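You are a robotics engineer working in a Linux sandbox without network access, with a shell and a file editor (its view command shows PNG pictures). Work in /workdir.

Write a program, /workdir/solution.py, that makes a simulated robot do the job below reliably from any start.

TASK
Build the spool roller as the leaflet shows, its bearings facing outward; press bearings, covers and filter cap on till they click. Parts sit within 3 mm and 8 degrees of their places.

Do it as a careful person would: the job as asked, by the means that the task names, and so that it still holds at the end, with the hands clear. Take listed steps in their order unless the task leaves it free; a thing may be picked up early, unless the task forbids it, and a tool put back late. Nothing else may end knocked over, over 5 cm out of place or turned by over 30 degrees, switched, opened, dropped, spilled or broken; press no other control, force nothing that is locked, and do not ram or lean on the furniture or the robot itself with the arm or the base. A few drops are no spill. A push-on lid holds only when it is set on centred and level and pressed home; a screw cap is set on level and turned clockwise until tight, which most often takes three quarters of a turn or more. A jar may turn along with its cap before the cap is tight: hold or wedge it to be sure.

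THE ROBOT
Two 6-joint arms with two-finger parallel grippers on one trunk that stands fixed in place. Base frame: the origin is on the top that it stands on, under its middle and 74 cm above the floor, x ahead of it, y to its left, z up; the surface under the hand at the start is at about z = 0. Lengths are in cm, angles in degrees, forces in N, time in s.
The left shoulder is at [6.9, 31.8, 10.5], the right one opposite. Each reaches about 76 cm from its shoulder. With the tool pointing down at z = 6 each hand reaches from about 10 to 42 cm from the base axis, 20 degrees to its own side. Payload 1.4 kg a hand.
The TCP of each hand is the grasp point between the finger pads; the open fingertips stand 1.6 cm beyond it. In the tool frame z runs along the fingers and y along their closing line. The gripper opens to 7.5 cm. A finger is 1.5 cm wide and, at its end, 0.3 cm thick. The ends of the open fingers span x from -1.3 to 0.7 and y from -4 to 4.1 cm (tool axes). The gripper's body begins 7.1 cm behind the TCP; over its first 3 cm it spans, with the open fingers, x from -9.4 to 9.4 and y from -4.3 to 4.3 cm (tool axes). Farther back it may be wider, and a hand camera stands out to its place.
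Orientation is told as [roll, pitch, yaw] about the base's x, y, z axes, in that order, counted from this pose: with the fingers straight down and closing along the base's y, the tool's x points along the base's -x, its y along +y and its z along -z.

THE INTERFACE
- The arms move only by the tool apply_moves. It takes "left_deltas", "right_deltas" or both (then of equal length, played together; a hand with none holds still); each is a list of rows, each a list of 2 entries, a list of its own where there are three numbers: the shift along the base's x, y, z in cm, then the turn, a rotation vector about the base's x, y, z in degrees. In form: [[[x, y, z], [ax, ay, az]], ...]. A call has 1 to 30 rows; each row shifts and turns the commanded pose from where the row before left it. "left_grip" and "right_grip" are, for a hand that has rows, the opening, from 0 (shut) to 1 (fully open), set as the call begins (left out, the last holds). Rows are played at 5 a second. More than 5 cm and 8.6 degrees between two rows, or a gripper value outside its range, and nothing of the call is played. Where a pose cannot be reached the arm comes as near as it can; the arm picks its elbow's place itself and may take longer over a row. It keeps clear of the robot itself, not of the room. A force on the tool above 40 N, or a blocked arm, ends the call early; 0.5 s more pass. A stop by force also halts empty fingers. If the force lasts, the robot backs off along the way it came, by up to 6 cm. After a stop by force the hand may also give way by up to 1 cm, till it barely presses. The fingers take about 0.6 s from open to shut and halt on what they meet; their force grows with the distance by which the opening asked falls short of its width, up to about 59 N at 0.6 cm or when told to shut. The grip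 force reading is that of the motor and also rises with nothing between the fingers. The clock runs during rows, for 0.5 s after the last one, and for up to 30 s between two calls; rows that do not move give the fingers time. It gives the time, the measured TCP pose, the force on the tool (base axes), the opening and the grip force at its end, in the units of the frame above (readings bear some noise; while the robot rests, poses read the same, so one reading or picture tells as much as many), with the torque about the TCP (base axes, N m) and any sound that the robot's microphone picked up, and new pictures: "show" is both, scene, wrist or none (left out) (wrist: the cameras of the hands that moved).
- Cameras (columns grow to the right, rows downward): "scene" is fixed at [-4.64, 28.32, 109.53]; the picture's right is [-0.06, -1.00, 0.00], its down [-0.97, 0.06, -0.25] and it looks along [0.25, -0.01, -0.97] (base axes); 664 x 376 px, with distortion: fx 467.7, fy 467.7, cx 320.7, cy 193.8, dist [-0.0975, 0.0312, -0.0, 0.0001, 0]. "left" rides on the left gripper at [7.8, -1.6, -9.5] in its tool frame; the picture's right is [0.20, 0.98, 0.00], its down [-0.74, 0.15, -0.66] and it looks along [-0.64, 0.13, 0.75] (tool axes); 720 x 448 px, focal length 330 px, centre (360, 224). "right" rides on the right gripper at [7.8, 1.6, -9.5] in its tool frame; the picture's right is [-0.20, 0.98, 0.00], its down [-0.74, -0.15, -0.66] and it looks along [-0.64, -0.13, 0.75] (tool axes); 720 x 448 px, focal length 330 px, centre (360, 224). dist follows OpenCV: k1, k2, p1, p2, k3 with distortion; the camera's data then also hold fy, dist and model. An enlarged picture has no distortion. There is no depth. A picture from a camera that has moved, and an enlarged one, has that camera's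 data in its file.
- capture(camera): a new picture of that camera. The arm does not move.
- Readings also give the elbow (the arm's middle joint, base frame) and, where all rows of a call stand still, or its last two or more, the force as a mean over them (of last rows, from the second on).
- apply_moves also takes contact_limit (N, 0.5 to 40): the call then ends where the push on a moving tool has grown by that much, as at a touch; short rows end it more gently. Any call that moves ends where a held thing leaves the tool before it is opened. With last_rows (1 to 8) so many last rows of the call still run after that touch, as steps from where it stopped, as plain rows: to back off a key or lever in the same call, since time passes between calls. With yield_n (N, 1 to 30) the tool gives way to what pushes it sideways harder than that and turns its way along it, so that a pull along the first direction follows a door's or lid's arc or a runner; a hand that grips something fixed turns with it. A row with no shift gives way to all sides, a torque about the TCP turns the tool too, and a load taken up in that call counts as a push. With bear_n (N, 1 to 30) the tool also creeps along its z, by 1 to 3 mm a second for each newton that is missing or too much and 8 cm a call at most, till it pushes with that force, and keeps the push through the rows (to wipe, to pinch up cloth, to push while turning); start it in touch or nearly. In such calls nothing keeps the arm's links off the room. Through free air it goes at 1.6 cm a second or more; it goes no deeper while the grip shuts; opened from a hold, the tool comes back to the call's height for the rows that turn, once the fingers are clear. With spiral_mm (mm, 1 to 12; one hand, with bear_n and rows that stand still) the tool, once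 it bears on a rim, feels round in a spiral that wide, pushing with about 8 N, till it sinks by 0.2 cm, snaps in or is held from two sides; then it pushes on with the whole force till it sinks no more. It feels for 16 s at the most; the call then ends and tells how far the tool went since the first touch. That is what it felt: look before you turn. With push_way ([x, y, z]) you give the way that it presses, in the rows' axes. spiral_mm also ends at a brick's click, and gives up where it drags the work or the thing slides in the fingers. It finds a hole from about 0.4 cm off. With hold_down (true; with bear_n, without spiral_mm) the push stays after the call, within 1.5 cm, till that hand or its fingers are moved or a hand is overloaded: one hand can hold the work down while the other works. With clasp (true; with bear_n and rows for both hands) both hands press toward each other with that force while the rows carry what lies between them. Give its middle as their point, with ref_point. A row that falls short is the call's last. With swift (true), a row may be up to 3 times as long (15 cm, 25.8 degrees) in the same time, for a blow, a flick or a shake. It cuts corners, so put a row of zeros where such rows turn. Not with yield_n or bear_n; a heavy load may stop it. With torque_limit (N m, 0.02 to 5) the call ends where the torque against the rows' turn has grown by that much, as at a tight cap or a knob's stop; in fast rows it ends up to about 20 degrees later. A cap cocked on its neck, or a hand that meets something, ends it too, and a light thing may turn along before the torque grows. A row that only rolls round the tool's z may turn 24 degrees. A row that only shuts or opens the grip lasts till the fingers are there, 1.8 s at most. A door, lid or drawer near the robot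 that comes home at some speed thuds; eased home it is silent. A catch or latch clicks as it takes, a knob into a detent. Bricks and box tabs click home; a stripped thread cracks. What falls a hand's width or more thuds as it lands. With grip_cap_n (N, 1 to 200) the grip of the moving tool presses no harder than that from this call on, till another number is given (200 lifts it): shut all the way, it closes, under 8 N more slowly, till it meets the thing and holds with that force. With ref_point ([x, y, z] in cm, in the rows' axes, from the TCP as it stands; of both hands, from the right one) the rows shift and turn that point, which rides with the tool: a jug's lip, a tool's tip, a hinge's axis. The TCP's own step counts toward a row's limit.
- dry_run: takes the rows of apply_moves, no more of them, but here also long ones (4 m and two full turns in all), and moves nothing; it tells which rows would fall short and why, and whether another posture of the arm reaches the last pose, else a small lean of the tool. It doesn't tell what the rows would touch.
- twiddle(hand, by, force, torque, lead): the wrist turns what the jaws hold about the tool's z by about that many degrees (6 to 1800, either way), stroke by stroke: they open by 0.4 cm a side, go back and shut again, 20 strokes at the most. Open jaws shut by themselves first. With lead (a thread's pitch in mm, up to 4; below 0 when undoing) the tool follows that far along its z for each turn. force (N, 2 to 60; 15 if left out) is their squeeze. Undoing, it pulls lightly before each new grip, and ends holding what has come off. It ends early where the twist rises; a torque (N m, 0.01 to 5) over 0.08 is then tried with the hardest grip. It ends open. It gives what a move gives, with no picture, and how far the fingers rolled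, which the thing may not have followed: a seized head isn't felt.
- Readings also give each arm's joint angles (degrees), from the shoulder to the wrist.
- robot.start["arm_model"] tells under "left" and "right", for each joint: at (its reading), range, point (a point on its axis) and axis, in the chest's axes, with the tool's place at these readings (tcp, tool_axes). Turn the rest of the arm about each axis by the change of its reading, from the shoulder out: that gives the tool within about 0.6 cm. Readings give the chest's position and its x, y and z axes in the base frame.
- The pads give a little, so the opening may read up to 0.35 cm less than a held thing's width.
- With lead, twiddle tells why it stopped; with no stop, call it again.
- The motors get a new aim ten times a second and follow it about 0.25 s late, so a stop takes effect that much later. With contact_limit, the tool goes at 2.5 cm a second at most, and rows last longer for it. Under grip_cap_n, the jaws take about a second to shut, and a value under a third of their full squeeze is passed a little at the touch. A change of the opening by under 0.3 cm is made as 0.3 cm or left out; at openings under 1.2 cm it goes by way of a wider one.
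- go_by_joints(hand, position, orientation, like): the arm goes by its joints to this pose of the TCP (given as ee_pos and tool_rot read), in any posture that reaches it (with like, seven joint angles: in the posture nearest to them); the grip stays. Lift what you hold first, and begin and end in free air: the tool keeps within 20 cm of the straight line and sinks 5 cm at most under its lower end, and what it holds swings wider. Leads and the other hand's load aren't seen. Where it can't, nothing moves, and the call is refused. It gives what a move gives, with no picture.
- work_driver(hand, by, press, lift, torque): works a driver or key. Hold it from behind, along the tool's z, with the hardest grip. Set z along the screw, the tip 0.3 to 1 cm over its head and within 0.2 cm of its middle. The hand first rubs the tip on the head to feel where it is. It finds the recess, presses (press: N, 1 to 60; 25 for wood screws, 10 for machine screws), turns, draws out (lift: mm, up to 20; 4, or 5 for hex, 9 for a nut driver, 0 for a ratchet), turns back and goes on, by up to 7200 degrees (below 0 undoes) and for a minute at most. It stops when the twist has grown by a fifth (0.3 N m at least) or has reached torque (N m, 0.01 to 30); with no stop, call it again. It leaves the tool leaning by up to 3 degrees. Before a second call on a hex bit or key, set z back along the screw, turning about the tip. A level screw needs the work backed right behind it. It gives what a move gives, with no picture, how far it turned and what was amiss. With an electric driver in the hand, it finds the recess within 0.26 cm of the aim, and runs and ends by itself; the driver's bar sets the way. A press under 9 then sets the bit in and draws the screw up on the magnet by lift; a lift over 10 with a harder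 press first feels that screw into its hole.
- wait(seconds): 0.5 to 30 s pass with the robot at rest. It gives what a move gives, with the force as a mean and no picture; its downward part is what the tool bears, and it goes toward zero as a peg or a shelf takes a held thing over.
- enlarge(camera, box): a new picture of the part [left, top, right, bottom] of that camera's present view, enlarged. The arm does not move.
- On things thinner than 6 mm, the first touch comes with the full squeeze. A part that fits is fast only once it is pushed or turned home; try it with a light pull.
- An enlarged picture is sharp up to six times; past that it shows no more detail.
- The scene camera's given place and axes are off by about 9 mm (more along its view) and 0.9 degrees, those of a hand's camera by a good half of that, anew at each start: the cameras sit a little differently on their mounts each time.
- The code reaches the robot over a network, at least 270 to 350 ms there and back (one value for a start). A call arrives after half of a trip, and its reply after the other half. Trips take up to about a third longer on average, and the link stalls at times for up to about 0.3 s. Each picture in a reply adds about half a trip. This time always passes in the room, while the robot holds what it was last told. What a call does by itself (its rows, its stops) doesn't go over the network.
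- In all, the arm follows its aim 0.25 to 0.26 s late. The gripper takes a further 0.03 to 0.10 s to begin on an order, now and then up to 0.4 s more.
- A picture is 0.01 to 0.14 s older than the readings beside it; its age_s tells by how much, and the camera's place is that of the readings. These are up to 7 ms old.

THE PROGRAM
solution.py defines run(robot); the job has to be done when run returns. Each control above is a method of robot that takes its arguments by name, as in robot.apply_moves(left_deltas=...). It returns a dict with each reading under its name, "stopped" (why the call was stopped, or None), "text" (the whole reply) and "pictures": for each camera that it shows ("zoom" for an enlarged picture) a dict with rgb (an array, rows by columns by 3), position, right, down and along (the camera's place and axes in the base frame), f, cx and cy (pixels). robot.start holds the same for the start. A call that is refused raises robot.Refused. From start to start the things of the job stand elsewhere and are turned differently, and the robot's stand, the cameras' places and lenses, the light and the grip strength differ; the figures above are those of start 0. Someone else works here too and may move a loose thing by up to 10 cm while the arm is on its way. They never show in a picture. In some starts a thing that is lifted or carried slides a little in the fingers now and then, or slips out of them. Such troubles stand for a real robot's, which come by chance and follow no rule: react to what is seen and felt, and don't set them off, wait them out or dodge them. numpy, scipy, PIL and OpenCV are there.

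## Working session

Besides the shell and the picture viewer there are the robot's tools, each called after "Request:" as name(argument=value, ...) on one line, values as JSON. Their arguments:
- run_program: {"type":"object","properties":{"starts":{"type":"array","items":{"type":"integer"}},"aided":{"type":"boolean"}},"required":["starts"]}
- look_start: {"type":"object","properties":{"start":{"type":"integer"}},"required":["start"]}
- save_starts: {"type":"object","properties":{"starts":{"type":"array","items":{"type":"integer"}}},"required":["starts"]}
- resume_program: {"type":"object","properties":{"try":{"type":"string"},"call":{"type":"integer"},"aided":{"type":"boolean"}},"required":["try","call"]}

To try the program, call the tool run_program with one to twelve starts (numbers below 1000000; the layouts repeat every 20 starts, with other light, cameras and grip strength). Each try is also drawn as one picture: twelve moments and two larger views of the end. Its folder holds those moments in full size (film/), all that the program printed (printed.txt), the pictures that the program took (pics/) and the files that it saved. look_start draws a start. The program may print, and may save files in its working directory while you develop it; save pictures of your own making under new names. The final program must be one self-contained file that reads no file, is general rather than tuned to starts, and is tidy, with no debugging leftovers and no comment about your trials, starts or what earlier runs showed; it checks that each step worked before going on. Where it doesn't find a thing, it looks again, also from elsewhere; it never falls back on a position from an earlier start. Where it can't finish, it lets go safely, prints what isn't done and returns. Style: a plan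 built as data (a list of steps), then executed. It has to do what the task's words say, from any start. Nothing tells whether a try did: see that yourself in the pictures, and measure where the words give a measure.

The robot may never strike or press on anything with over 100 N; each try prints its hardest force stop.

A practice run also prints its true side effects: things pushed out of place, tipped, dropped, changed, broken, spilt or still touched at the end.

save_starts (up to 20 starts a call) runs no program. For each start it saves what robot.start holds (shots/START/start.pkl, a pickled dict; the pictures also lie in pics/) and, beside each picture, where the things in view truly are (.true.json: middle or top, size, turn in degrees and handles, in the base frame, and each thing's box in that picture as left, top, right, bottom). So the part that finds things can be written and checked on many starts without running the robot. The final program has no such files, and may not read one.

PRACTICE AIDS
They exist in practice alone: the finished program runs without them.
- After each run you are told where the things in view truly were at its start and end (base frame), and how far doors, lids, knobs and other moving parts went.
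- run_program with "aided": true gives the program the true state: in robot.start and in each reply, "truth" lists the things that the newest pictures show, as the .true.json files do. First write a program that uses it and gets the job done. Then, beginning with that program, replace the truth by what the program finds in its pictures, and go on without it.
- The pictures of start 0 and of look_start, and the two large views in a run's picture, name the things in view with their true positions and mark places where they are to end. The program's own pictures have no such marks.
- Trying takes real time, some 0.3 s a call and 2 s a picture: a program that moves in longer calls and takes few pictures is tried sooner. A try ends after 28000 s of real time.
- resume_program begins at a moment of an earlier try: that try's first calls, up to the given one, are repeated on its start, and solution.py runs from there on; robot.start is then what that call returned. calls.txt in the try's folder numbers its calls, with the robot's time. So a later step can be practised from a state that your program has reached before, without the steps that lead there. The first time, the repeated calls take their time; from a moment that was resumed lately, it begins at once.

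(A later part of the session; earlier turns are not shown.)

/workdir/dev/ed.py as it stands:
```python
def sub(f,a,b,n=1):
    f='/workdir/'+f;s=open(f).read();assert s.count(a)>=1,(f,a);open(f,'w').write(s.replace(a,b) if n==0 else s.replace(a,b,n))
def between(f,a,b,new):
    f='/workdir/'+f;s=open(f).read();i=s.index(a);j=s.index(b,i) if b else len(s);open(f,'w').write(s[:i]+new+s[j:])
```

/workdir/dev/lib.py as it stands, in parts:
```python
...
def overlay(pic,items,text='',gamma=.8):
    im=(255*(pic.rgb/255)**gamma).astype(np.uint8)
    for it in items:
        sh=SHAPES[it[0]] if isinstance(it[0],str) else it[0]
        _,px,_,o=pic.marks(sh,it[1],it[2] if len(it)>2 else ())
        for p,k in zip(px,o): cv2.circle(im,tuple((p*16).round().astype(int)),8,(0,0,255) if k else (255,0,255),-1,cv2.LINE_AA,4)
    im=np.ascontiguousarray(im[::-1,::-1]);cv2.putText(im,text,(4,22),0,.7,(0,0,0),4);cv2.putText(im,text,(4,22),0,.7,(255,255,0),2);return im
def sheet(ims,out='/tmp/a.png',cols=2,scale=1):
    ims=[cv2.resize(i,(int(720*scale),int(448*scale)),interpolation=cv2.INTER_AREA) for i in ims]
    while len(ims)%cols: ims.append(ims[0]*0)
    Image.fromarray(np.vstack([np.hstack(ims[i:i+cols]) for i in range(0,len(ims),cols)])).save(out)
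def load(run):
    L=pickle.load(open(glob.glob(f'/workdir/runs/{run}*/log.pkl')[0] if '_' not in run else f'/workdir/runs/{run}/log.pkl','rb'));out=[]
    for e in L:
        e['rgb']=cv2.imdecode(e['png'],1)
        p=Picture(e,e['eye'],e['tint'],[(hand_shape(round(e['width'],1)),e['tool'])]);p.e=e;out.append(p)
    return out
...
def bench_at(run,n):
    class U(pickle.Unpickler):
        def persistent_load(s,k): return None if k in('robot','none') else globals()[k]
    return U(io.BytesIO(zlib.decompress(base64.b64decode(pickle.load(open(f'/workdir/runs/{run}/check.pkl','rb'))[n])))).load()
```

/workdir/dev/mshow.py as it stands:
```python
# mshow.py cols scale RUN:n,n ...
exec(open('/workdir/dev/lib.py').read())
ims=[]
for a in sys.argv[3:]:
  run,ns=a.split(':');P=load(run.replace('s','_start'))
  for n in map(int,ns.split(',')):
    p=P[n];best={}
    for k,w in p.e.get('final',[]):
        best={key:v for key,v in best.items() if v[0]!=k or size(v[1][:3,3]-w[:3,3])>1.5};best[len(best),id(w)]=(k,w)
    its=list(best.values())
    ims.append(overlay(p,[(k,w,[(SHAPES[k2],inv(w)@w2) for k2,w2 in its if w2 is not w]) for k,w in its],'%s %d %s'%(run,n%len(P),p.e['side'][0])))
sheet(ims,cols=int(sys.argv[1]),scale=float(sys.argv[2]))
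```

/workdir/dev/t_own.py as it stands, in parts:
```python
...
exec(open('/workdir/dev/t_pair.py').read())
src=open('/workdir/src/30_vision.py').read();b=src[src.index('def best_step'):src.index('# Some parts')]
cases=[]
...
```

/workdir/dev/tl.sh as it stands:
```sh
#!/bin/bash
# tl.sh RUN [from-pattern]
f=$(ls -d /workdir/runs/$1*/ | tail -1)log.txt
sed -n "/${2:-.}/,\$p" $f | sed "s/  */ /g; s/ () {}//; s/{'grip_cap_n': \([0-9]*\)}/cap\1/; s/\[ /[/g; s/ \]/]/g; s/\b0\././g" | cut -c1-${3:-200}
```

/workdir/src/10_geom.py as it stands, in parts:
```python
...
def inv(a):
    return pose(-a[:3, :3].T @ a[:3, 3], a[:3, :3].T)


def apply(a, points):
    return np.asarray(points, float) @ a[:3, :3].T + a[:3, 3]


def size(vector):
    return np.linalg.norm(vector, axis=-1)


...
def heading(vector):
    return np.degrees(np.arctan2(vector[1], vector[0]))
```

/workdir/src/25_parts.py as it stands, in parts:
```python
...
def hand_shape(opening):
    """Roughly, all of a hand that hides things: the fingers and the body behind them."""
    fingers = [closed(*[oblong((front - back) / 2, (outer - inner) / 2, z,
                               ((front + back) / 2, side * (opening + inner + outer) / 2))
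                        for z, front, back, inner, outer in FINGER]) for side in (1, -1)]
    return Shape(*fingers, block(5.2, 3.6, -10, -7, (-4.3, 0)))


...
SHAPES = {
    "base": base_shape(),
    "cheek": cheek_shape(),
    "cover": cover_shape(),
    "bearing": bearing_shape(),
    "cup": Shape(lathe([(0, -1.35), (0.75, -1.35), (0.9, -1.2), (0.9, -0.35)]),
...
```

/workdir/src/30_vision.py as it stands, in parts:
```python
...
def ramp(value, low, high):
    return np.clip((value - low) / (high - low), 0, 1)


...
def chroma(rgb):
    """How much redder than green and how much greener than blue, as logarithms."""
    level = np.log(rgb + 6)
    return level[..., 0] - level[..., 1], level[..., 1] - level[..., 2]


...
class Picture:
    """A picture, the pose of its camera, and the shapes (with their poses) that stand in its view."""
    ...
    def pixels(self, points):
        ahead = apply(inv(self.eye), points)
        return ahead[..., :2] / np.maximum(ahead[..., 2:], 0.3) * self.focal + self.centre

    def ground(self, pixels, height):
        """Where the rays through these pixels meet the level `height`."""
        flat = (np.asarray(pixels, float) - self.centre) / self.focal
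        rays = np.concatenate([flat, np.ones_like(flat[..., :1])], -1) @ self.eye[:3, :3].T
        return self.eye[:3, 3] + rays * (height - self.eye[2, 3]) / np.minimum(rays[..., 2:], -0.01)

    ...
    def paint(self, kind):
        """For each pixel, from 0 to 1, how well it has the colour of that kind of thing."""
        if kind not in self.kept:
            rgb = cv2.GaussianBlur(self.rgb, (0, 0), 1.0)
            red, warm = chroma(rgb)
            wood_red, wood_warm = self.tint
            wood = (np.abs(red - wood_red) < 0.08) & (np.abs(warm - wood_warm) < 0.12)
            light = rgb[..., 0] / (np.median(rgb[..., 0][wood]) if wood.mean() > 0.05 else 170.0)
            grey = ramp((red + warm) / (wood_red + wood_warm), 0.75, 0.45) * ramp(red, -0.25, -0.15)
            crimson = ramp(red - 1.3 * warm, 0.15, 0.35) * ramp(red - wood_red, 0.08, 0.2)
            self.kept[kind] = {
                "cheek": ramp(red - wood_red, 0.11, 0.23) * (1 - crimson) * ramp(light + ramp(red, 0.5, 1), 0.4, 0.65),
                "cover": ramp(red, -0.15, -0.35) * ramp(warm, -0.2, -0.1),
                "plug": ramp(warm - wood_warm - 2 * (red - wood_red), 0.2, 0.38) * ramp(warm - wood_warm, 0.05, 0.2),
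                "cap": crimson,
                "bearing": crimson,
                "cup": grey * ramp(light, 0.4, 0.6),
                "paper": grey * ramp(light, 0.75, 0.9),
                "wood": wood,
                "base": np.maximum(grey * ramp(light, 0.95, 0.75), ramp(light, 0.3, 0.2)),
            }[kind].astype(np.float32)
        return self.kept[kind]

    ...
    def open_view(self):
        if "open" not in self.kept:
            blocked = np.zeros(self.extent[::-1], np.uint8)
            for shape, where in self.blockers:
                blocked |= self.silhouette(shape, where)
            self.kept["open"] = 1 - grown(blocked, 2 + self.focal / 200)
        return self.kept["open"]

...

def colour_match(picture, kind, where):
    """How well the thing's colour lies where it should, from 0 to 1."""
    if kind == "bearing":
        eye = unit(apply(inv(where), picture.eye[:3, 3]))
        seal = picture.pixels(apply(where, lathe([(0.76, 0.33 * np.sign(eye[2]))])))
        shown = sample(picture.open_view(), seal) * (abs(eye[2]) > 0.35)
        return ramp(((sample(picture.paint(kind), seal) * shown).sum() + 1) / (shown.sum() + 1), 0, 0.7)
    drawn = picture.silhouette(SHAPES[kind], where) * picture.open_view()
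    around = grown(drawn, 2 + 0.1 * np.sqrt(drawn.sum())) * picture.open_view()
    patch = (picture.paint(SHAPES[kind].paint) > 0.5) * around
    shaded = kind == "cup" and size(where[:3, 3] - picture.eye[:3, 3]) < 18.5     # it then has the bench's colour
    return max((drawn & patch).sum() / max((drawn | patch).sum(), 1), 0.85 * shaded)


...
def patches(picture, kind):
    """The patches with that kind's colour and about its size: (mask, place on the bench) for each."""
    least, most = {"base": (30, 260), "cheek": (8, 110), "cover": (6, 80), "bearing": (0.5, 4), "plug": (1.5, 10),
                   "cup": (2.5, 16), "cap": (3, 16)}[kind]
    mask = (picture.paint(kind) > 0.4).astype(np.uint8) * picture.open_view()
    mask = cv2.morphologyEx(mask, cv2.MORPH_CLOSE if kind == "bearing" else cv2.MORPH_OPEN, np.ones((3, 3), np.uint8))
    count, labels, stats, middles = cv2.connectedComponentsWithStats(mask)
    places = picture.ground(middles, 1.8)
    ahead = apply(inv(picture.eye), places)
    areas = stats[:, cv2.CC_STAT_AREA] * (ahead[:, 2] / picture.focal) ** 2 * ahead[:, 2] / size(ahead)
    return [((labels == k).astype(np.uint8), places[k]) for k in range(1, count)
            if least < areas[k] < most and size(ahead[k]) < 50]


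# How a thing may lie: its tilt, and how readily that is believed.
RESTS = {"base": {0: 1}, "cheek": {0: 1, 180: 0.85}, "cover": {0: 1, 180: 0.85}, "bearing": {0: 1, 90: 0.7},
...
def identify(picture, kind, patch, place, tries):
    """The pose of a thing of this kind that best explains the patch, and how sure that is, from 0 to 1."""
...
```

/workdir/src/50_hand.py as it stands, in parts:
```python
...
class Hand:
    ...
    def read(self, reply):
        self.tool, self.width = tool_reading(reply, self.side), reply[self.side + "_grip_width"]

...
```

View /tmp/a.png

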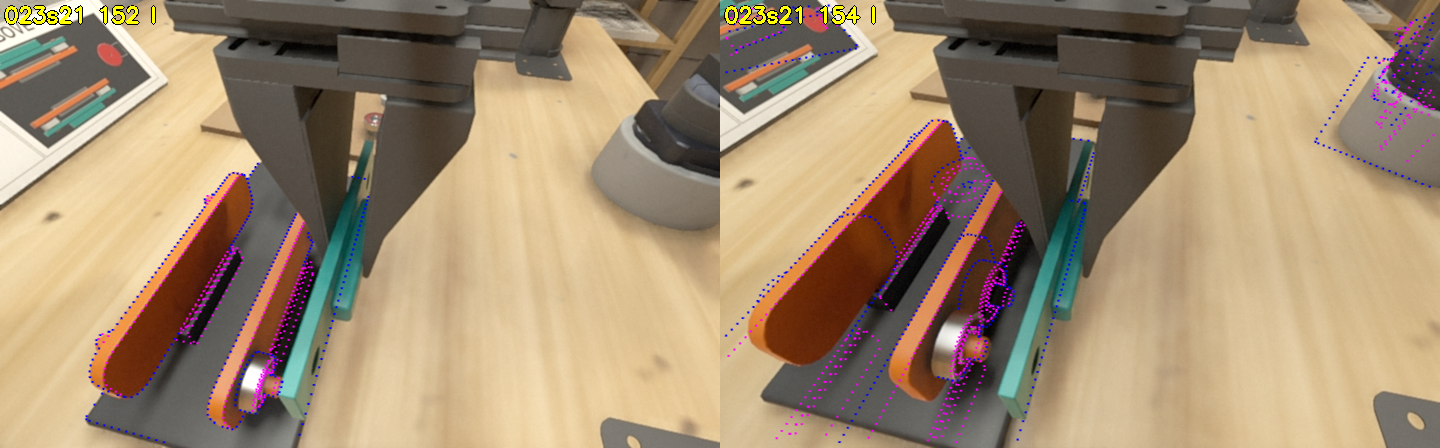

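```bash
cd /workdir && cat > /tmp/e.py <<'E'
exec(open('/workdir/dev/ed.py').read())
between('dev/lib.py','def load(run):','def truth','''class load:
    def __init__(s,run): s.L=pickle.load(open(glob.glob(f'/workdir/runs/{run}*/log.pkl')[0] if '_' not in run else f'/workdir/runs/{run}/log.pkl','rb'))
    def __len__(s): return len(s.L)
    def __getitem__(s,n):
        e=dict(s.L[n]);e['rgb']=cv2.imdecode(e['png'],1)
        p=Picture(e,e['eye'],e['tint'],[(hand_shape(round(e['width'],1)),e['tool'])]);p.e=e;return p
''')
E
python /tmp/e.py; python dev/mshow.py 3 .66 023s35:329,330,333 023s36:263,264,265,268,270,272
```

```text
(no output)
```

View /tmp/a.png

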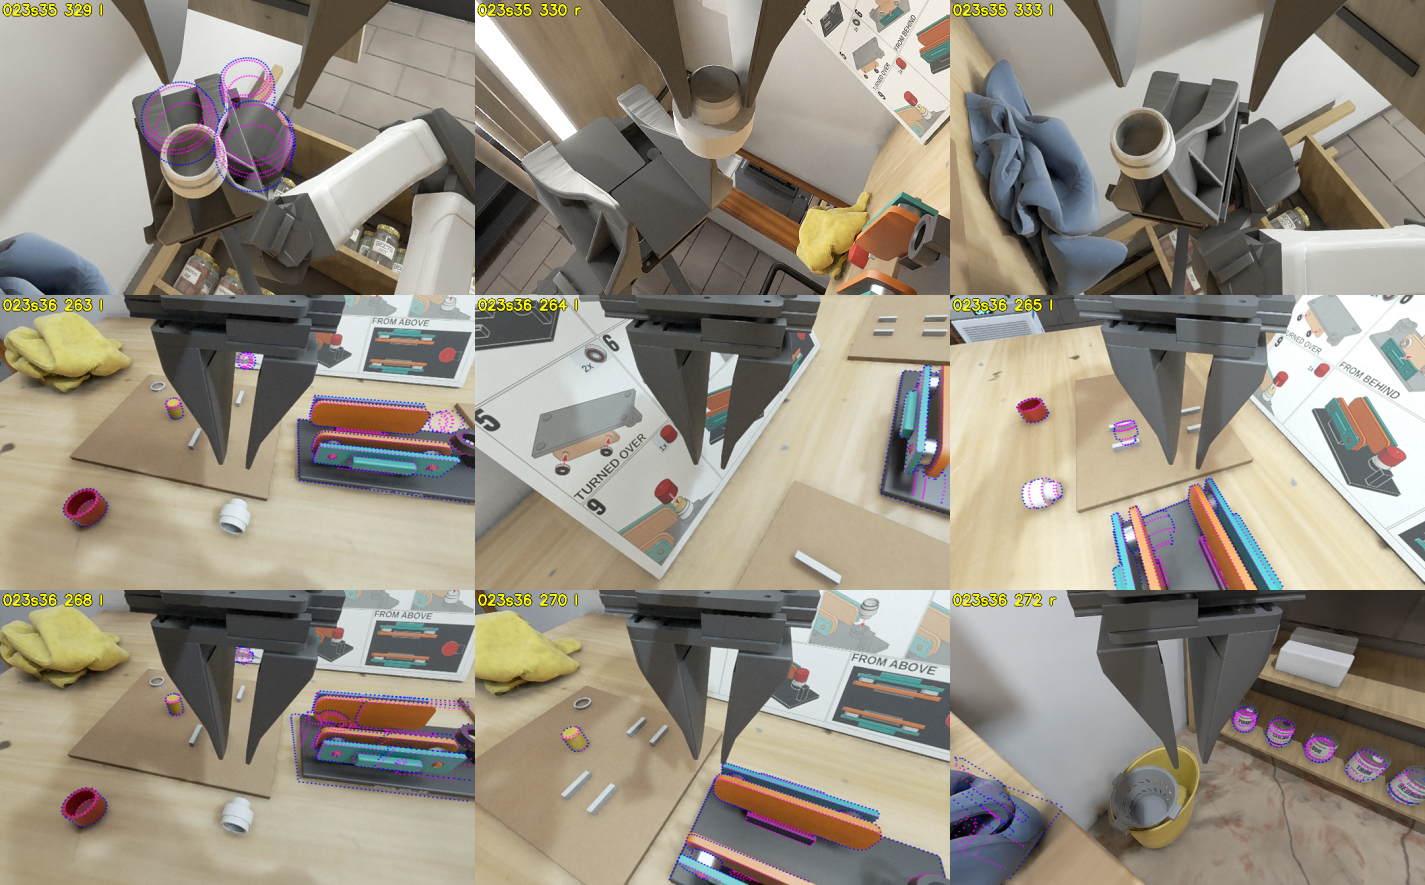

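```bash
cd /workdir && cat > /tmp/t.py <<'E'
exec(open('/workdir/dev/lib.py').read())
ims=[]
for r,n in [('023_start36',263),('023_start35',308),('023_start36',3)]:
    p=load(r)[n];a=overlay(p,[],r+' %d'%n);q=copy(p);q.rgb=np.repeat(p.paint('cup')[...,None],3,2)*255
    red,warm=chroma(cv2.GaussianBlur(p.rgb,(0,0),1.));z=copy(p);z.rgb=cv2.applyColorMap(np.clip(((red+warm)/sum(p.tint)+.5)*128,0,255).astype(np.uint8),cv2.COLORMAP_JET)[...,::-1].astype(float)
    ims+=[a,overlay(q,[]),overlay(z,[],gamma=1)];print(p.tint)
sheet(ims,cols=3,scale=.6)
E
python /tmp/t.py
```

```text
(0.10037946701049805, 0.2247171401977539)
(0.1611189842224121, 0.29584550857543945)
(0.10037946701049805, 0.2247171401977539)
```

View /tmp/a.png

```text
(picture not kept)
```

```bash
cd /workdir && cat > dev/t_ph.py <<'E'
exec(open('/workdir/dev/lib.py').read())
import re
from collections import defaultdict
S=defaultdict(list)
for r in sys.argv[1:]:
  for d in sorted(glob.glob(f'/workdir/runs/{r}*')):
    P=load(d.split('/')[-1]);n=None
    for l in open(d+'/log.txt'):
        m=re.match(r'\s+pic (\d+)',l)
        if m: n=int(m[1])
        m=re.match(r'\s+identify (\w+) sure ([\d.]+) at \[(.*?)\] tilt (\d+)',l)
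        if m and m[1]!='base' and float(m[2])>.3 and n<400:
            e=P.L[n];pl=np.array(m[3].split(),float);T=[size((np.array(t['centre'])-pl)[:2]) for t in e['truth'] if t['name'].endswith(m[1])]
            S[m[1],bool(T and min(T)<4.5),e['f']>340].append((float(m[2]),pl[2],size(pl-e['eye'][:3,3])))
for k in sorted(S): a=np.array(S[k]);print(k,len(a),'sure',np.percentile(a[:,0],[0,5,25,50,95,100]),'z',np.percentile(a[:,1],[0,5,95,100]))
E
python dev/t_ph.py 023
```

```text
('bearing', False, False) 2 sure [0.43 0.45 0.52 0.61 0.78 0.8 ] z [1.52 1.54 1.95 1.97]
('bearing', True, False) 130 sure [0.57 0.65 0.75 0.82 0.95 0.98] z [0.18 0.86 2.24 2.46]
('bearing', True, True) 30 sure [0.61 0.63 0.68 0.74 0.82 0.85] z [0.27 0.37 2.31 2.45]
('cap', True, False) 36 sure [0.36 0.57 0.68 0.75 0.84 0.86] z [0.59 0.62 2.01 2.09]
('cap', True, True) 1 sure [0.81 0.81 0.81 0.81 0.81 0.81] z [2.08 2.08 2.08 2.08]
('cheek', False, False) 1 sure [0.54 0.54 0.54 0.54 0.54 0.54] z [1.3 1.3 1.3 1.3]
('cheek', True, False) 52 sure [0.41 0.58 0.71 0.76 0.84 0.88] z [0.74 1.05 2.04 2.28]
('cheek', True, True) 12 sure [0.49 0.54 0.64 0.68 0.72 0.73] z [1.18 1.21 2.03 2.09]
('cover', False, False) 1 sure [0.33 0.33 0.33 0.33 0.33 0.33] z [1.32 1.32 1.32 1.32]
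('cover', True, False) 82 sure [0.46 0.56 0.65 0.72 0.83 0.88] z [-0.24  0.53  2.24  2.63]
('cover', True, True) 20 sure [0.49 0.54 0.63 0.68 0.76 0.79] z [0.15 0.8  1.98 2.68]
('cup', False, False) 194 sure [0.31 0.31 0.33 0.37 0.47 0.6 ] z [0.36 0.58 2.2  3.36]
('cup', True, False) 15 sure [0.41 0.42 0.49 0.59 0.82 0.83] z [1.53 1.56 2.32 2.54]
('cup', True, True) 3 sure [0.55 0.57 0.62 0.7  0.8  0.81] z [1.54 1.56 2.49 2.57]
('plug', False, False) 9 sure [0.31 0.31 0.32 0.35 0.49 0.5 ] z [1.48 1.52 2.1  2.12]
('plug', True, False) 41 sure [0.48 0.58 0.66 0.72 0.81 0.84] z [1.03 1.35 1.9  2.01]
('plug', True, True) 1 sure [0.87 0.87 0.87 0.87 0.87 0.87] z [1.54 1.54 1.54 1.54]
```

```bash
cd /workdir && cat > dev/t_cup.py <<'E'
exec(open('/workdir/dev/lib.py').read())
import os
F='/tmp/cups.pkl'
if not os.path.exists(F):
    S=[]
    for d in sorted(glob.glob('/workdir/runs/02[03]*')):
        P=load(d.split('/')[-1]);k=0
        for n,e in enumerate(P.L[:400]):
            T=[t for t in e['truth'] if t['name'].endswith('cup') and t['centre'][2]<3.5]
            if e['f']>340 or e['held']: continue
            p=P[n];ok=False
            if T:
                c=np.array(T[0]['centre']);px=p.pixels(c);ok=size(c-p.eye[:3,3])<40 and (px>25).all() and (px<p.extent-25).all() and p.open_view()[int(px[1])-12:int(px[1])+12,int(px[0])-12:int(px[0])+12].mean()>.8
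            if ok: S.append((d[-11:],n,e,c))
            elif (n<8 or n>260 and n%3==0) and not T and k<9: S.append((d[-11:],n,e,None));k+=1
    pickle.dump(S,open(F,'wb'))
S=pickle.load(open(F,'rb'));real=[];ph=[];ims=[];cnt=0
for r,n,e,c in S:
    p=Picture(dict(e,rgb=cv2.imdecode(e['png'],1)),e['eye'],e['tint'],[(hand_shape(round(e['width'],1)),e['tool'])]);best=0
    for patch,place in patches(p,'cup'):
        if 3<place[0]<47 and size(place-p.eye[:3,3])<45:
            w,s=identify(p,'cup',patch,place,1);cnt+=1
            if c is not None and size(w[:2,3]-c[:2])<4: best=max(best,s)
            elif s>.25: ph.append((round(s,2),r[-2:],n))
    if c is not None: real.append((round(best,2),r[-2:],n))
print(len(S),'pics',cnt,'tests');print('real',' '.join('%.2f/%s:%d'%x for x in sorted(real)[:14]),len(real),np.median([x[0] for x in real]));print('phantom',' '.join('%.2f/%s:%d'%x for x in sorted(ph)[::-1][:14]),len(ph))
E
time python dev/t_cup.py
cat > /tmp/e.py <<'E'
exec(open('/workdir/dev/ed.py').read())
f='src/30_vision.py'
sub(f,'''            grey = ramp((red + warm) / (wood_red + wood_warm), 0.75, 0.45) * ramp(red, -0.25, -0.15)
''','''            pale = ramp((red + warm) / (wood_red + wood_warm), 0.9, 0.1) * ramp(red, -0.25, -0.15)
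            grey = ramp(pale, 0.2, 0.55)
''')
sub(f,'"cup": grey * ramp','"cup": pale * ramp')
sub(f,'''    patch = (picture.paint(SHAPES[kind].paint) > 0.5) * around
''','''    masks = [(picture.paint(SHAPES[kind].paint) > level) * around for level in LEVELS]
''')
sub(f,'''    return max((drawn & patch).sum() / max((drawn | patch).sum(), 1), 0.85 * shaded)
''','''    return max(0.85 * shaded, *((drawn & mask).sum() / max((drawn | mask).sum(), 1) for mask in masks))
''')
sub(f,'def colour_match(','LEVELS = (0.45, 0.25, 0.7)     # at which a colour is told from its surroundings\n\n\ndef colour_match(')
between(f,'    mask = (picture.paint(kind) > 0.4)','# How a thing may lie','''    found, cleaning = [], cv2.MORPH_CLOSE if kind == "bearing" else cv2.MORPH_OPEN
    for level in LEVELS:
        mask = (picture.paint(kind) > level).astype(np.uint8) * picture.open_view()
        mask = cv2.morphologyEx(mask, cleaning, np.ones((3, 3), np.uint8))
        count, labels, stats, middles = cv2.connectedComponentsWithStats(mask)
        places = picture.ground(middles, 1.8)
        ahead = apply(inv(picture.eye), places)
        areas = stats[:, cv2.CC_STAT_AREA] * (ahead[:, 2] / picture.focal) ** 2 * ahead[:, 2] / size(ahead)
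        found += [((labels == k).astype(np.uint8), places[k]) for k in range(1, count)
                  if least < areas[k] < most and size(ahead[k]) < 50
                  and all(size(places[k] - place) > 0.15 * np.sqrt(most) for _, place in found)]
    return found


''')
E
python /tmp/e.py; time python dev/t_cup.py
```

```text
32 pics 80 tests
real 0.00/24:5 0.00/24:6 0.00/24:43 0.00/36:5 0.00/36:6 0.00/36:312 0.00/36:333 0.02/36:320 0.02/36:392 0.07/36:263 0.07/36:268 0.31/36:168 0.42/21:6 0.50/36:169 30 0.535
phantom 0.48/36:268 0.42/36:263 0.41/36:320 0.35/36:392 0.33/36:6 0.26/28:288 6
32 pics 138 tests
real 0.00/24:5 0.00/24:6 0.00/24:43 0.33/21:6 0.51/36:169 0.55/24:123 0.57/28:5 0.59/24:122 0.60/36:168 0.63/36:43 0.63/36:333 0.64/36:392 0.66/36:263 0.67/t0:8 30 0.695
phantom 0.47/36:268 0.44/36:6 0.38/36:263 0.38/28:303 0.36/36:392 0.35/36:320 0.35/36:320 0.34/36:265 0.30/36:333 0.28/36:169 0.26/36:6 0.26/28:288 0.25/36:265 13
real	0m21.016s
user	0m19.507s
sys	0m1.639s

real	0m27.812s
user	0m27.879s
sys	0m0.149s
```

```bash
cd /workdir && python dev/mshow.py 3 .6 023s24:5,6,123
```

```text
(no output)
```

View /tmp/a.png

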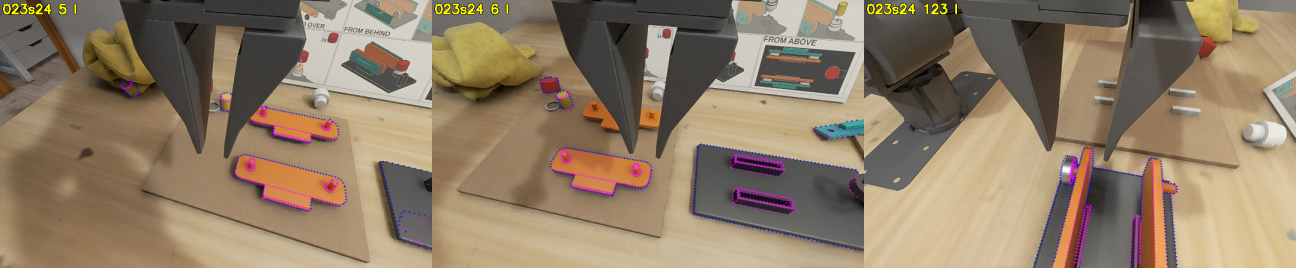

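```bash
cd /workdir && cat > /tmp/t.py <<'E'
exec(open('/workdir/dev/lib.py').read())
for s in (21,24,28,32,35,36):
    r=f'023_start{s}';n=min(pickle.load(open(f'/workdir/runs/{r}/check.pkl','rb')));b=bench_at(r,n)
    T=[t for e in load(r).L[:9] for t in e['truth'] if 'leaflet' in t['name']][0]
    print(s,T['centre'],T['yaw'],T.get('size'),' '.join('%d:%.1f(%d)'%(4*k,np.median(v),len(v)) for k,v in sorted(b.paper.items())))
E
python /tmp/t.py; dev/tl.sh 023_start32 "begin second near" 150 | grep -vE "fit |locate|identify|pic " | grep -B14 -A6 -m1 "SETBACK the bearing slipped"
```

```text
21 [59.8, 15.3, 13.3] -90.0 [42.0, 19.3, 26.5] -8:55.5(1) -4:52.3(3) 0:52.1(3) 4:51.8(2) 8:51.9(1) 12:51.8(2) 16:51.9(3) 20:51.8(3) 24:51.7(1) 28:51.7(2) 32:52.0(2) 36:51.9(2) 80:39.4(1)
24 [57.7, 22.8, 13.3] -89.0 [42.0, 19.3, 26.5] -4:53.4(1) 0:49.7(2) 4:49.6(2) 8:49.7(2) 12:49.0(3) 16:49.7(4) 20:49.6(4) 24:49.8(3) 28:49.0(3) 32:45.4(4) 36:49.4(4) 40:49.5(3) 44:49.6(2)
28 [54.6, 29.1, 13.3] -92.0 [42.0, 19.3, 26.5] 4:57.5(1) 8:44.7(3) 12:47.6(4) 16:47.2(4) 20:46.8(4) 24:49.3(3) 28:49.7(3) 32:47.1(4) 36:49.7(3) 40:49.6(3) 44:46.4(2) 48:46.1(2) 52:46.3(2)
32 [60.4, 29.4, 13.3] -88.0 [42.0, 19.3, 26.5] 4:56.6(1) 8:53.8(1) 12:53.0(2) 16:53.6(3) 20:53.5(3) 24:52.3(1) 28:51.6(2) 32:51.7(2) 36:51.8(2) 40:51.5(2) 44:51.5(2) 48:51.3(2) 52:51.6(1) 88:42.2(1) 92:42.0(1)
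35 [60.7, 23.6, 13.3] -90.0 [42.0, 19.3, 26.5] 0:52.9(2) 4:52.2(2) 8:51.8(1) 12:51.0(2) 16:52.3(3) 20:51.5(2) 24:51.8(2) 28:50.3(2) 32:50.6(2) 36:51.1(2) 40:51.3(2) 44:50.8(1)
36 [56.2, 30.4, 13.3] -93.0 [42.0, 19.3, 26.5] -8:53.7(1) -4:54.5(1) 0:54.1(2) 4:54.0(2) 8:46.4(3) 12:46.3(4) 16:46.2(5) 20:46.5(4) 24:46.7(4) 28:47.6(4) 32:48.2(3) 36:48.2(3) 40:48.3(3) 44:48.2(2) 48:48.4(2) 52:50.3(1)
 #258 t457 r 29 (None,) {} [19.36 6.23 7.49] err [.11 .07 .07] F [1.1 1.1 .1] w 2.08 26.9 
HELD right slip [-.03 -.01 -. .05 6.07 -.14]
TAKE left bearing mount [18.73 6.83 6.55]
 #260 t464 l 26 (1.9,) {} [16.1 10.6 11.5] err [-.03 .1 .05] F [-.2 .3 1.] w 1.91 .1 
 #263 t468 l 5 [16.62 7.75 10.18] err [-.04 -.09 -.03] F [. .1 -.2] w 1.91 .0 
 #266 t471 l 4 [17.64 6.45 8.7] err [.04 -.21 .19] F [. .6 1.1] w 1.91 .1 
 #267 t472 l 2 [17.64 6.63 8.43] err [.07 -.23 .12] F [-.2 -.9 .1] w 1.91 .1 
 #268 t473 l 2 [17.62 6.67 8.51] err [.09 -.22 .12] F [.2 -1.1 .7] w 1.91 .0 
 #271 t476 l 2 (0,) cap30 [17.64 6.72 8.46] err [.11 -.17 .07] F [-.1 . -.6] w .63 51.1 
 #274 t479 r 2 (3.6,) cap200 [19.26 6.22 7.42] err [-.04 .03 -.03] F [-.5 -.6 -.6] w 3.57 .0 
 #275 t481 r 7 [21.37 4.06 10.45] err [-.09 -.05 -.36] F [1.2 2.1 -.7] w 3.57 .0 
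 #276 t485 r 12 (None,) {} [19.11 -26.75 14.12] err [.11 .25 .12] F [.4 .9 .4] w 3.57 .0 
HELD left slip [-.14 .02 -.03 -.92 -.3 -.13]
===== CHECKPOINT 277 in hand second near bearing
SETBACK the bearing slipped out of the left hand
 SETBACK in play the bearing slipped out of the left hand heard: thud | stopped in row 8 (left hand): the held thing left the tool; the commanded pose
===== CHECKPOINT 278 begin second near bearing
 #279 t493 l 19 (None,) {} [19.12 34.94 13.99] err [.12 -.06 -.01] F [-.9 -.5 -.3] w .0 4.6 
 #280 t496 r 9 (1.5,) {} [23.85 -6.82 11.13] err [-.19 -.18 .13] F [-2.4 -1.3 -1.6] w 1.47 .1 
ROUTE bearing [('r', 24, 'lying'), ('l', 12, 'mount')] cpu 3
TAKE right bearing lying [24.2 -6.77 2.02]
```

```bash
cd /workdir && F() { dev/tl.sh 023_start$1 . 150 | grep -vE "locate|identify" | grep -B$3 -m$4 "^SETBACK $2" | sed 's/ F \[.*\] w / w /'; echo; }; F 28 "the right hand does not get" 12 1; F 35 "the base is not" 7 1;  F 35 "the fingers did not" 8 2; F 32 "the left hand does not get" 8 1; F 32 "the fingers did not" 8 1
```

```text
 #344 t559 r 2 [32.76 -4.62 3.26] err [.4 -.2 1.03] w 4.18 .0 
 #345 t560 r 2 [32.74 -4.58 3.27] err [.33 -.17 1.06] w 4.16 .0 
 #346 t562 r 2 [32.74 -4.58 3.27] err [.29 -.15 1.07] w 4.16 .1 
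 #347 t563 r 2 [32.74 -4.57 3.27] err [.27 -.13 1.08] w 4.16 .0 
 pic 139 right f 1014
 follow cover sure .49 at [33.62 -.28 1.49] tilt 26 moved [-.02 .05 .01 -.02 -.11 .02]
 #349 t565 r 2 [32.72 -4.56 3.26] err [.26 -.16 1.07] w 4.16 .0 
 #350 t566 r 2 [32.73 -4.54 3.26] err [.26 -.16 1.07] w 4.16 .1 
 #351 t567 r 2 [32.72 -4.53 3.26] err [.25 -.15 1.07] w 4.16 .1 
 #352 t568 r 2 [32.72 -4.53 3.25] err [.25 -.14 1.06] w 4.16 .0 
 pic 140 right f 1018
 follow cover sure .48 at [33.64 -.25 1.47] tilt 26 moved [.03 .03 -.03 . -.13 -.1]
SETBACK the right hand does not get to the cover

HELD left slip [-.04 -.01 -.12 -.65 .15 -.07]
===== CHECKPOINT 385 in hand near cover
 #387 t636 l 37 (None,) {} [22.34 31.33 9.15] err [.01 . -.09] w 1.22 33.9 
 pic 156 left f 330
 fit bas+che+che+bea+bea match .56 at [28.56 28.5 .2] moved [-.11 -.02 -.82 -.84 3.74 -3.27]
 fit bas+che+che+bea+bea match .18 at [.89 39.12 1.06] moved [.68 1.1 1.06 -1.27 -1.54 .94]
 fit bas+che+che+bea+bea match .12 at [1.03 38.67 -.06] moved [.82 .66 -.06 -.93 .39 -.54]
SETBACK the base is not where it was

 #574 t930 l 2 [18.94 -11.24 7.37] err [.13 -.03 -.05] w 1.9 .0 
 pic 225 left f 773
 pic 226 right f 628
 fit bea+han match .99 at [17.62 -12.18 5.85] moved [-.06 -.06 -.03 .02 -.19 .05]
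 fit bea+han match .99 at [17.62 -12.19 5.84] moved [-.07 -.06 -.04 . -.11 .04]
 fit bea+han match .99 at [17.62 -12.19 5.84] moved [.04 -.11 -.03 -.01 -.11 .04]
 #577 t938 l 2 (0,) cap30 [18.91 -11.18 7.37] err [.1 .03 -.05] w 1.06 25.6 
 #578 t939 l 2 (1.9,) cap200 [19.03 -11.29 7.33] err [.22 -.08 -.09] w 1.94 .0 
SETBACK the fingers did not close on the bearing as they should
--
 #597 t981 l 2 [15.78 2.34 8.34] err [.05 -.04 -.1] w 1.94 .0 
 pic 235 left f 769
 pic 236 right f 633
 fit bea+han match .98 at [16.73 1.21 6.86] moved [-.1 -.01 -.02 -.23 -.35 -.29]
 fit bea+han match .98 at [16.72 1.22 6.86] moved [-.11 -. -.02 -.19 -.3 -.28]
 fit bea+han match .98 at [16.72 1.22 6.86] moved [-.25 .04 .23 -.17 -.27 -.28]
 #600 t988 l 2 (0,) cap30 [15.82 2.38 8.41] err [.09 -. -.03] w 1.22 23.9 
 #601 t990 l 2 (1.9,) cap200 [15.74 2.37 8.36] err [.01 -.01 -.08] w 1.9 .0 
SETBACK the fingers did not close on the bearing as they should

 fit bea+han match .95 at [16.04 .19 7.88] moved [.2 -.33 -.02 -1.96 -.33 -1.21]
 fit bea+han match .90 at [16.07 .1 7.87] moved [.39 -.43 -.14 -.95 -.55 -.31]
 #620 t1114 l 2 [16.03 2.11 8.85] err [-.06 -.09 .05] w 1.85 .1 
 pic 253 left f 765
 pic 254 right f 1146
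 fit bea+han match .95 at [15.95 .51 7.91] moved [-.1 .34 .03 -2.94 -.3 .78]
 fit bea+han match .95 at [15.95 .51 7.91] moved [-.1 .34 .03 -2.94 -.3 .78]
 fit bea+han match .94 at [15.97 .45 7.91] moved [-.15 .25 .13 -3. -.48 .86]
SETBACK the left hand does not get to the bearing

 #641 t1153 l 2 [16.54 2.52 8.62] err [-.19 -.04 -.33] w 1.85 .1 
 pic 263 left f 770
 pic 264 right f 668
 fit bea+han match .91 at [17.59 1.08 7.26] moved [-.08 -.06 -.05 -.05 -.05 -.07]
 fit bea+han match .91 at [17.59 1.08 7.25] moved [-.08 -.06 -.06 -.07 -.07 -.07]
 fit bea+han match .90 at [17.59 1.08 7.24] moved [-.02 -.08 -.02 -.07 -.05 -.06]
 #644 t1161 l 2 (0,) cap30 [16.58 2.55 8.69] err [-.15 -.01 -.26] w 1.18 26.9 
 #645 t1162 l 2 (1.9,) cap200 [16.58 2.56 8.69] err [-.15 -. -.26] w 1.87 .1 
SETBACK the fingers did not close on the bearing as they should
```

```bash
cd /workdir && python dev/mshow.py 3 .6 023s28:140 023s35:156,225,226,235,236 023s32:253,254,264; for s in 32 35; do dev/tl.sh 023_start$s "begin second far" 100 | grep -E "^(HELD|ROUTE b|TAKE right b|SETBACK)" | head -22 | tr '\n' ';'; echo; done
```

```text
ROUTE bearing [('r', 30, 'lying'), ('l', 0, 'mount')] cpu 3;TAKE right bearing lying [19.07 11.12 .41];SETBACK the right hand finds no way;ROUTE bearing [('l', 29, 'lying'), ('r', 2, 'mount'), ('l', 11, 'mount')] cpu 3;SETBACK the left hand fell short;ROUTE bearing [('r', 30, 'lying'), ('l', 0, 'mount')] cpu 3;TAKE right bearing lying [19.18 11.1 .27];SETBACK the right hand fell short;ROUTE bearing [('l', 28, 'lying'), ('r', 5, 'mount'), ('l', 10, 'mount')] cpu 3;SETBACK the left hand finds no way;ROUTE bearing [('r', 31, 'lying'), ('l', 22, 'mount')] cpu 2;TAKE right bearing lying [19.16 11.16 .4];SETBACK the right hand fell short;ROUTE bearing [('l', 27, 'lying'),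 ('r', 6, 'mount'), ('l', 1, 'mount')] cpu 3;HELD left slip [-.1 .01 .04 -1.13 -3.34 -.];HELD left slip [-.1 .01 .04 -1.3 -3.34 -.02];TAKE right bearing mount [28.86 -1.36 6.44];HELD right slip [.16 -.01 .06 2.75 .22 .38];HELD right slip [-.15 -.1 .63 2.07 -.55 .25];HELD left slip [.55 . -.33 -.47 -2.31 -.21];ROUTE bearing [('l', 1, 'mount'), ('r', 6, 'mount'), ('l', 15, 'mount')] cpu 3;HELD left slip [.55 -. -.33 -.42 -2.31 -.13];
ROUTE bearing [('l', 26, 'lying'), ('r', 9, 'mount'), ('l', 14, 'mount')] cpu 4;HELD left slip [. .01 -.12 .03 -.38 .13];HELD left slip [. .01 -.12 -.35 -.38 .26];TAKE right bearing mount [21.41 1.03 6.4];HELD right slip [-.08 . .01 -.22 -.01 .17];HELD right slip [-.08 . .01 -.28 -.01 .18];SETBACK the fingers did not close on the bearing as they should;HELD right slip [-.08 . .01 -.17 -.01 .26];ROUTE bearing [('r', 9, 'mount'), ('l', 15, 'mount')] cpu 2;HELD right slip [-.08 . .01 -.13 -.01 .32];SETBACK the fingers did not close on the bearing as they should;HELD right slip [-.08 . .01 -.06 -.01 .32];ROUTE bearing [('r', 9, 'mount'), ('l', 3, 'mount')] cpu 2;HELD right slip [-.08 .01 .01 -.15 -.01 .28];HELD left slip [.08 -.02 -.01 -.36 -.07 -.63];HELD left slip [.08 -.02 -.01 -.46 -.07 -.02];SETBACK the right hand fell short;SETBACK the right hand fell short;SETBACK the right hand fell short;SETBACK the right hand fell short;SETBACK the right hand fell short;SETBACK the left hand fell short;
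```

View /tmp/a.png

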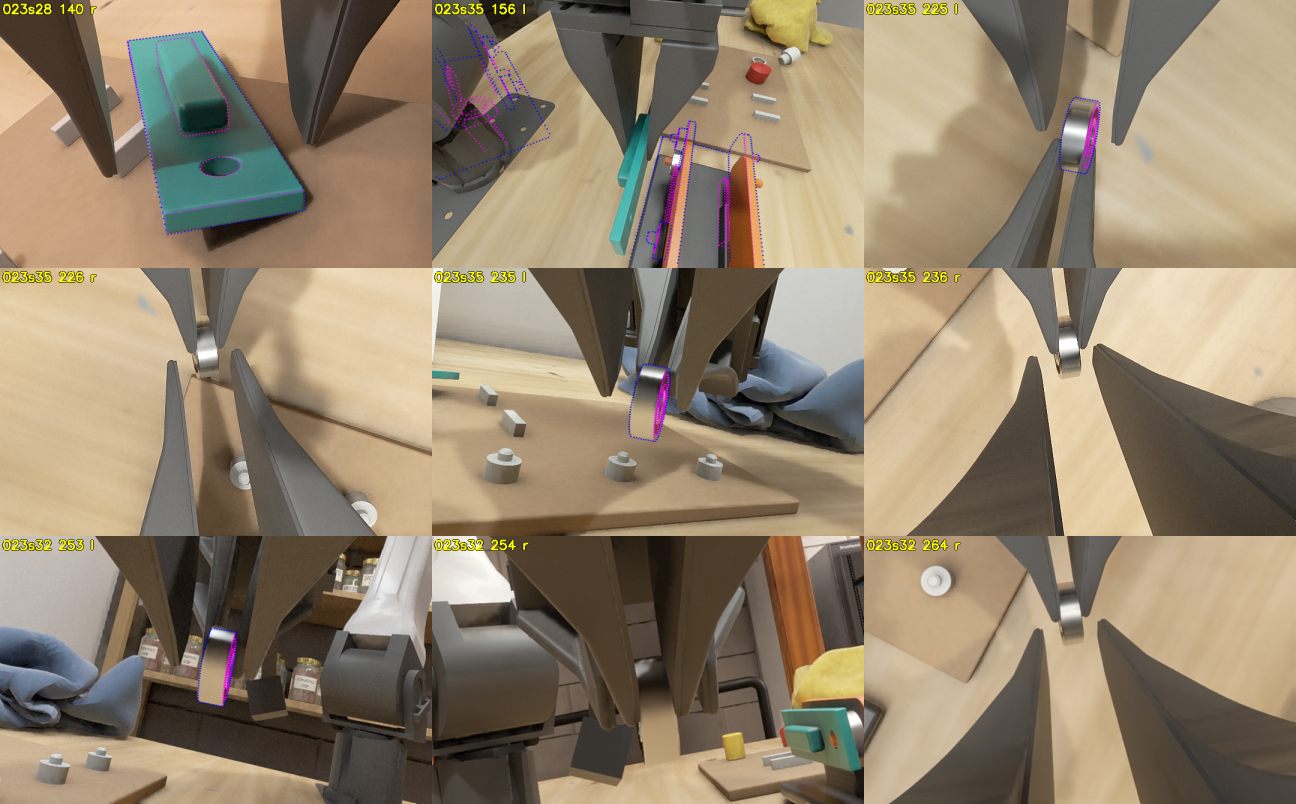

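```bash
cd /workdir && cat > dev/t_bh.py <<'E'
exec(open('/workdir/dev/lib.py').read())
for d in sorted(glob.glob(f'/workdir/runs/{sys.argv[1]}*')):
    P=load(d.split('/')[-1]);T=None;out=[];ms=[]
    for n,e in enumerate(P.L[:400]):
        for t in e['truth']:
            if t['name']=='roller base': T=t
        F=[f for f in e['fits'] if f[0][0][0]=='base' and f[3]>0]
        if not F or T is None: continue
        f=max(F,key=lambda f:f[3]);err=f[2][:3,3]-np.array(T['centre'])*[1,1,0];yaw=(heading(f[2][:3,0])-T['yaw']-90+180)%360-180
        bad=size(err)>1.8 or abs(yaw)>8
        if f[3]>.66 and bad: out.append('%d%s m%.2f e%s y%.0f'%(n,e['side'][0],f[3],np.round(err,1),yaw))
        if not bad: ms.append(f[3])
    print(d[-7:],'good',len(ms),np.percentile(ms,[0,5,25,50]),'|',' ; '.join(out[:7]))
E
python dev/t_bh.py 023 | sed 's/  */ /g'
```

```text
start21 good 28 [0.78 0.81 0.87 0.89] | 2r m0.84 e[0.1 2.7 2.3] y-2 ; 83r m0.89 e[0.4 2.2 2. ] y-2 ; 109r m0.85 e[0.6 2.1 2.3] y-2 ; 154l m0.77 e[-0.2 5.8 -0.3] y-178 ; 156l m0.76 e[0. 5.4 0.1] y-178 ; 158l m0.69 e[0. 5.4 0.1] y-178 ; 160l m0.76 e[-0. 5.4 0.1] y-178
start24 good 35 [0.65 0.75 0.88 0.92] | 145l m0.79 e[-0.1 5.1 -0. ] y180 ; 147l m0.81 e[1.3 5.3 0.1] y180 ; 149l m0.70 e[ 1.2 5.2 -0.1] y180 ; 151l m0.74 e[ 1.2 5.3 -0.1] y180 ; 153l m0.71 e[ 1.4 5.2 -0.1] y180 ; 154l m0.73 e[1.4 5.2 0. ] y-180 ; 155l m0.76 e[1.6 5.1 0.1] y180
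start28 good 87 [0.7 0.77 0.81 0.87] | 5l m0.97 e[ 2.7 1.4 -0.2] y6 ; 128l m0.86 e[1.4 1.5 0.6] y6 ; 129l m0.86 e[1.6 1.6 0.5] y6 ; 130l m0.87 e[1.6 1.4 0.5] y6 ; 131l m0.89 e[1.6 1.4 0.5] y6 ; 132l m0.90 e[1.8 1.4 0.4] y6 ; 133l m0.90 e[1.7 1.5 0.4] y6
start32 good 61 [0.73 0.75 0.82 0.9 ] | 
start35 good 72 [0.75 0.78 0.86 0.9 ] | 2r m0.90 e[1.8 4.9 0.3] y178 ; 84r m0.90 e[-0.7 2.4 1.9] y1 ; 113r m0.88 e[-0.3 2. 2.5] y0 ; 138r m0.90 e[-0.1 2.5 1. ] y0 ; 175r m0.82 e[-0.7 2.2 2.1] y1 ; 266r m0.89 e[-0.4 2.2 1.6] y1 ; 308l m0.92 e[-0.5 -1.8 0.8] y-2
start36 good 99 [0.63 0.77 0.85 0.89] | 
```

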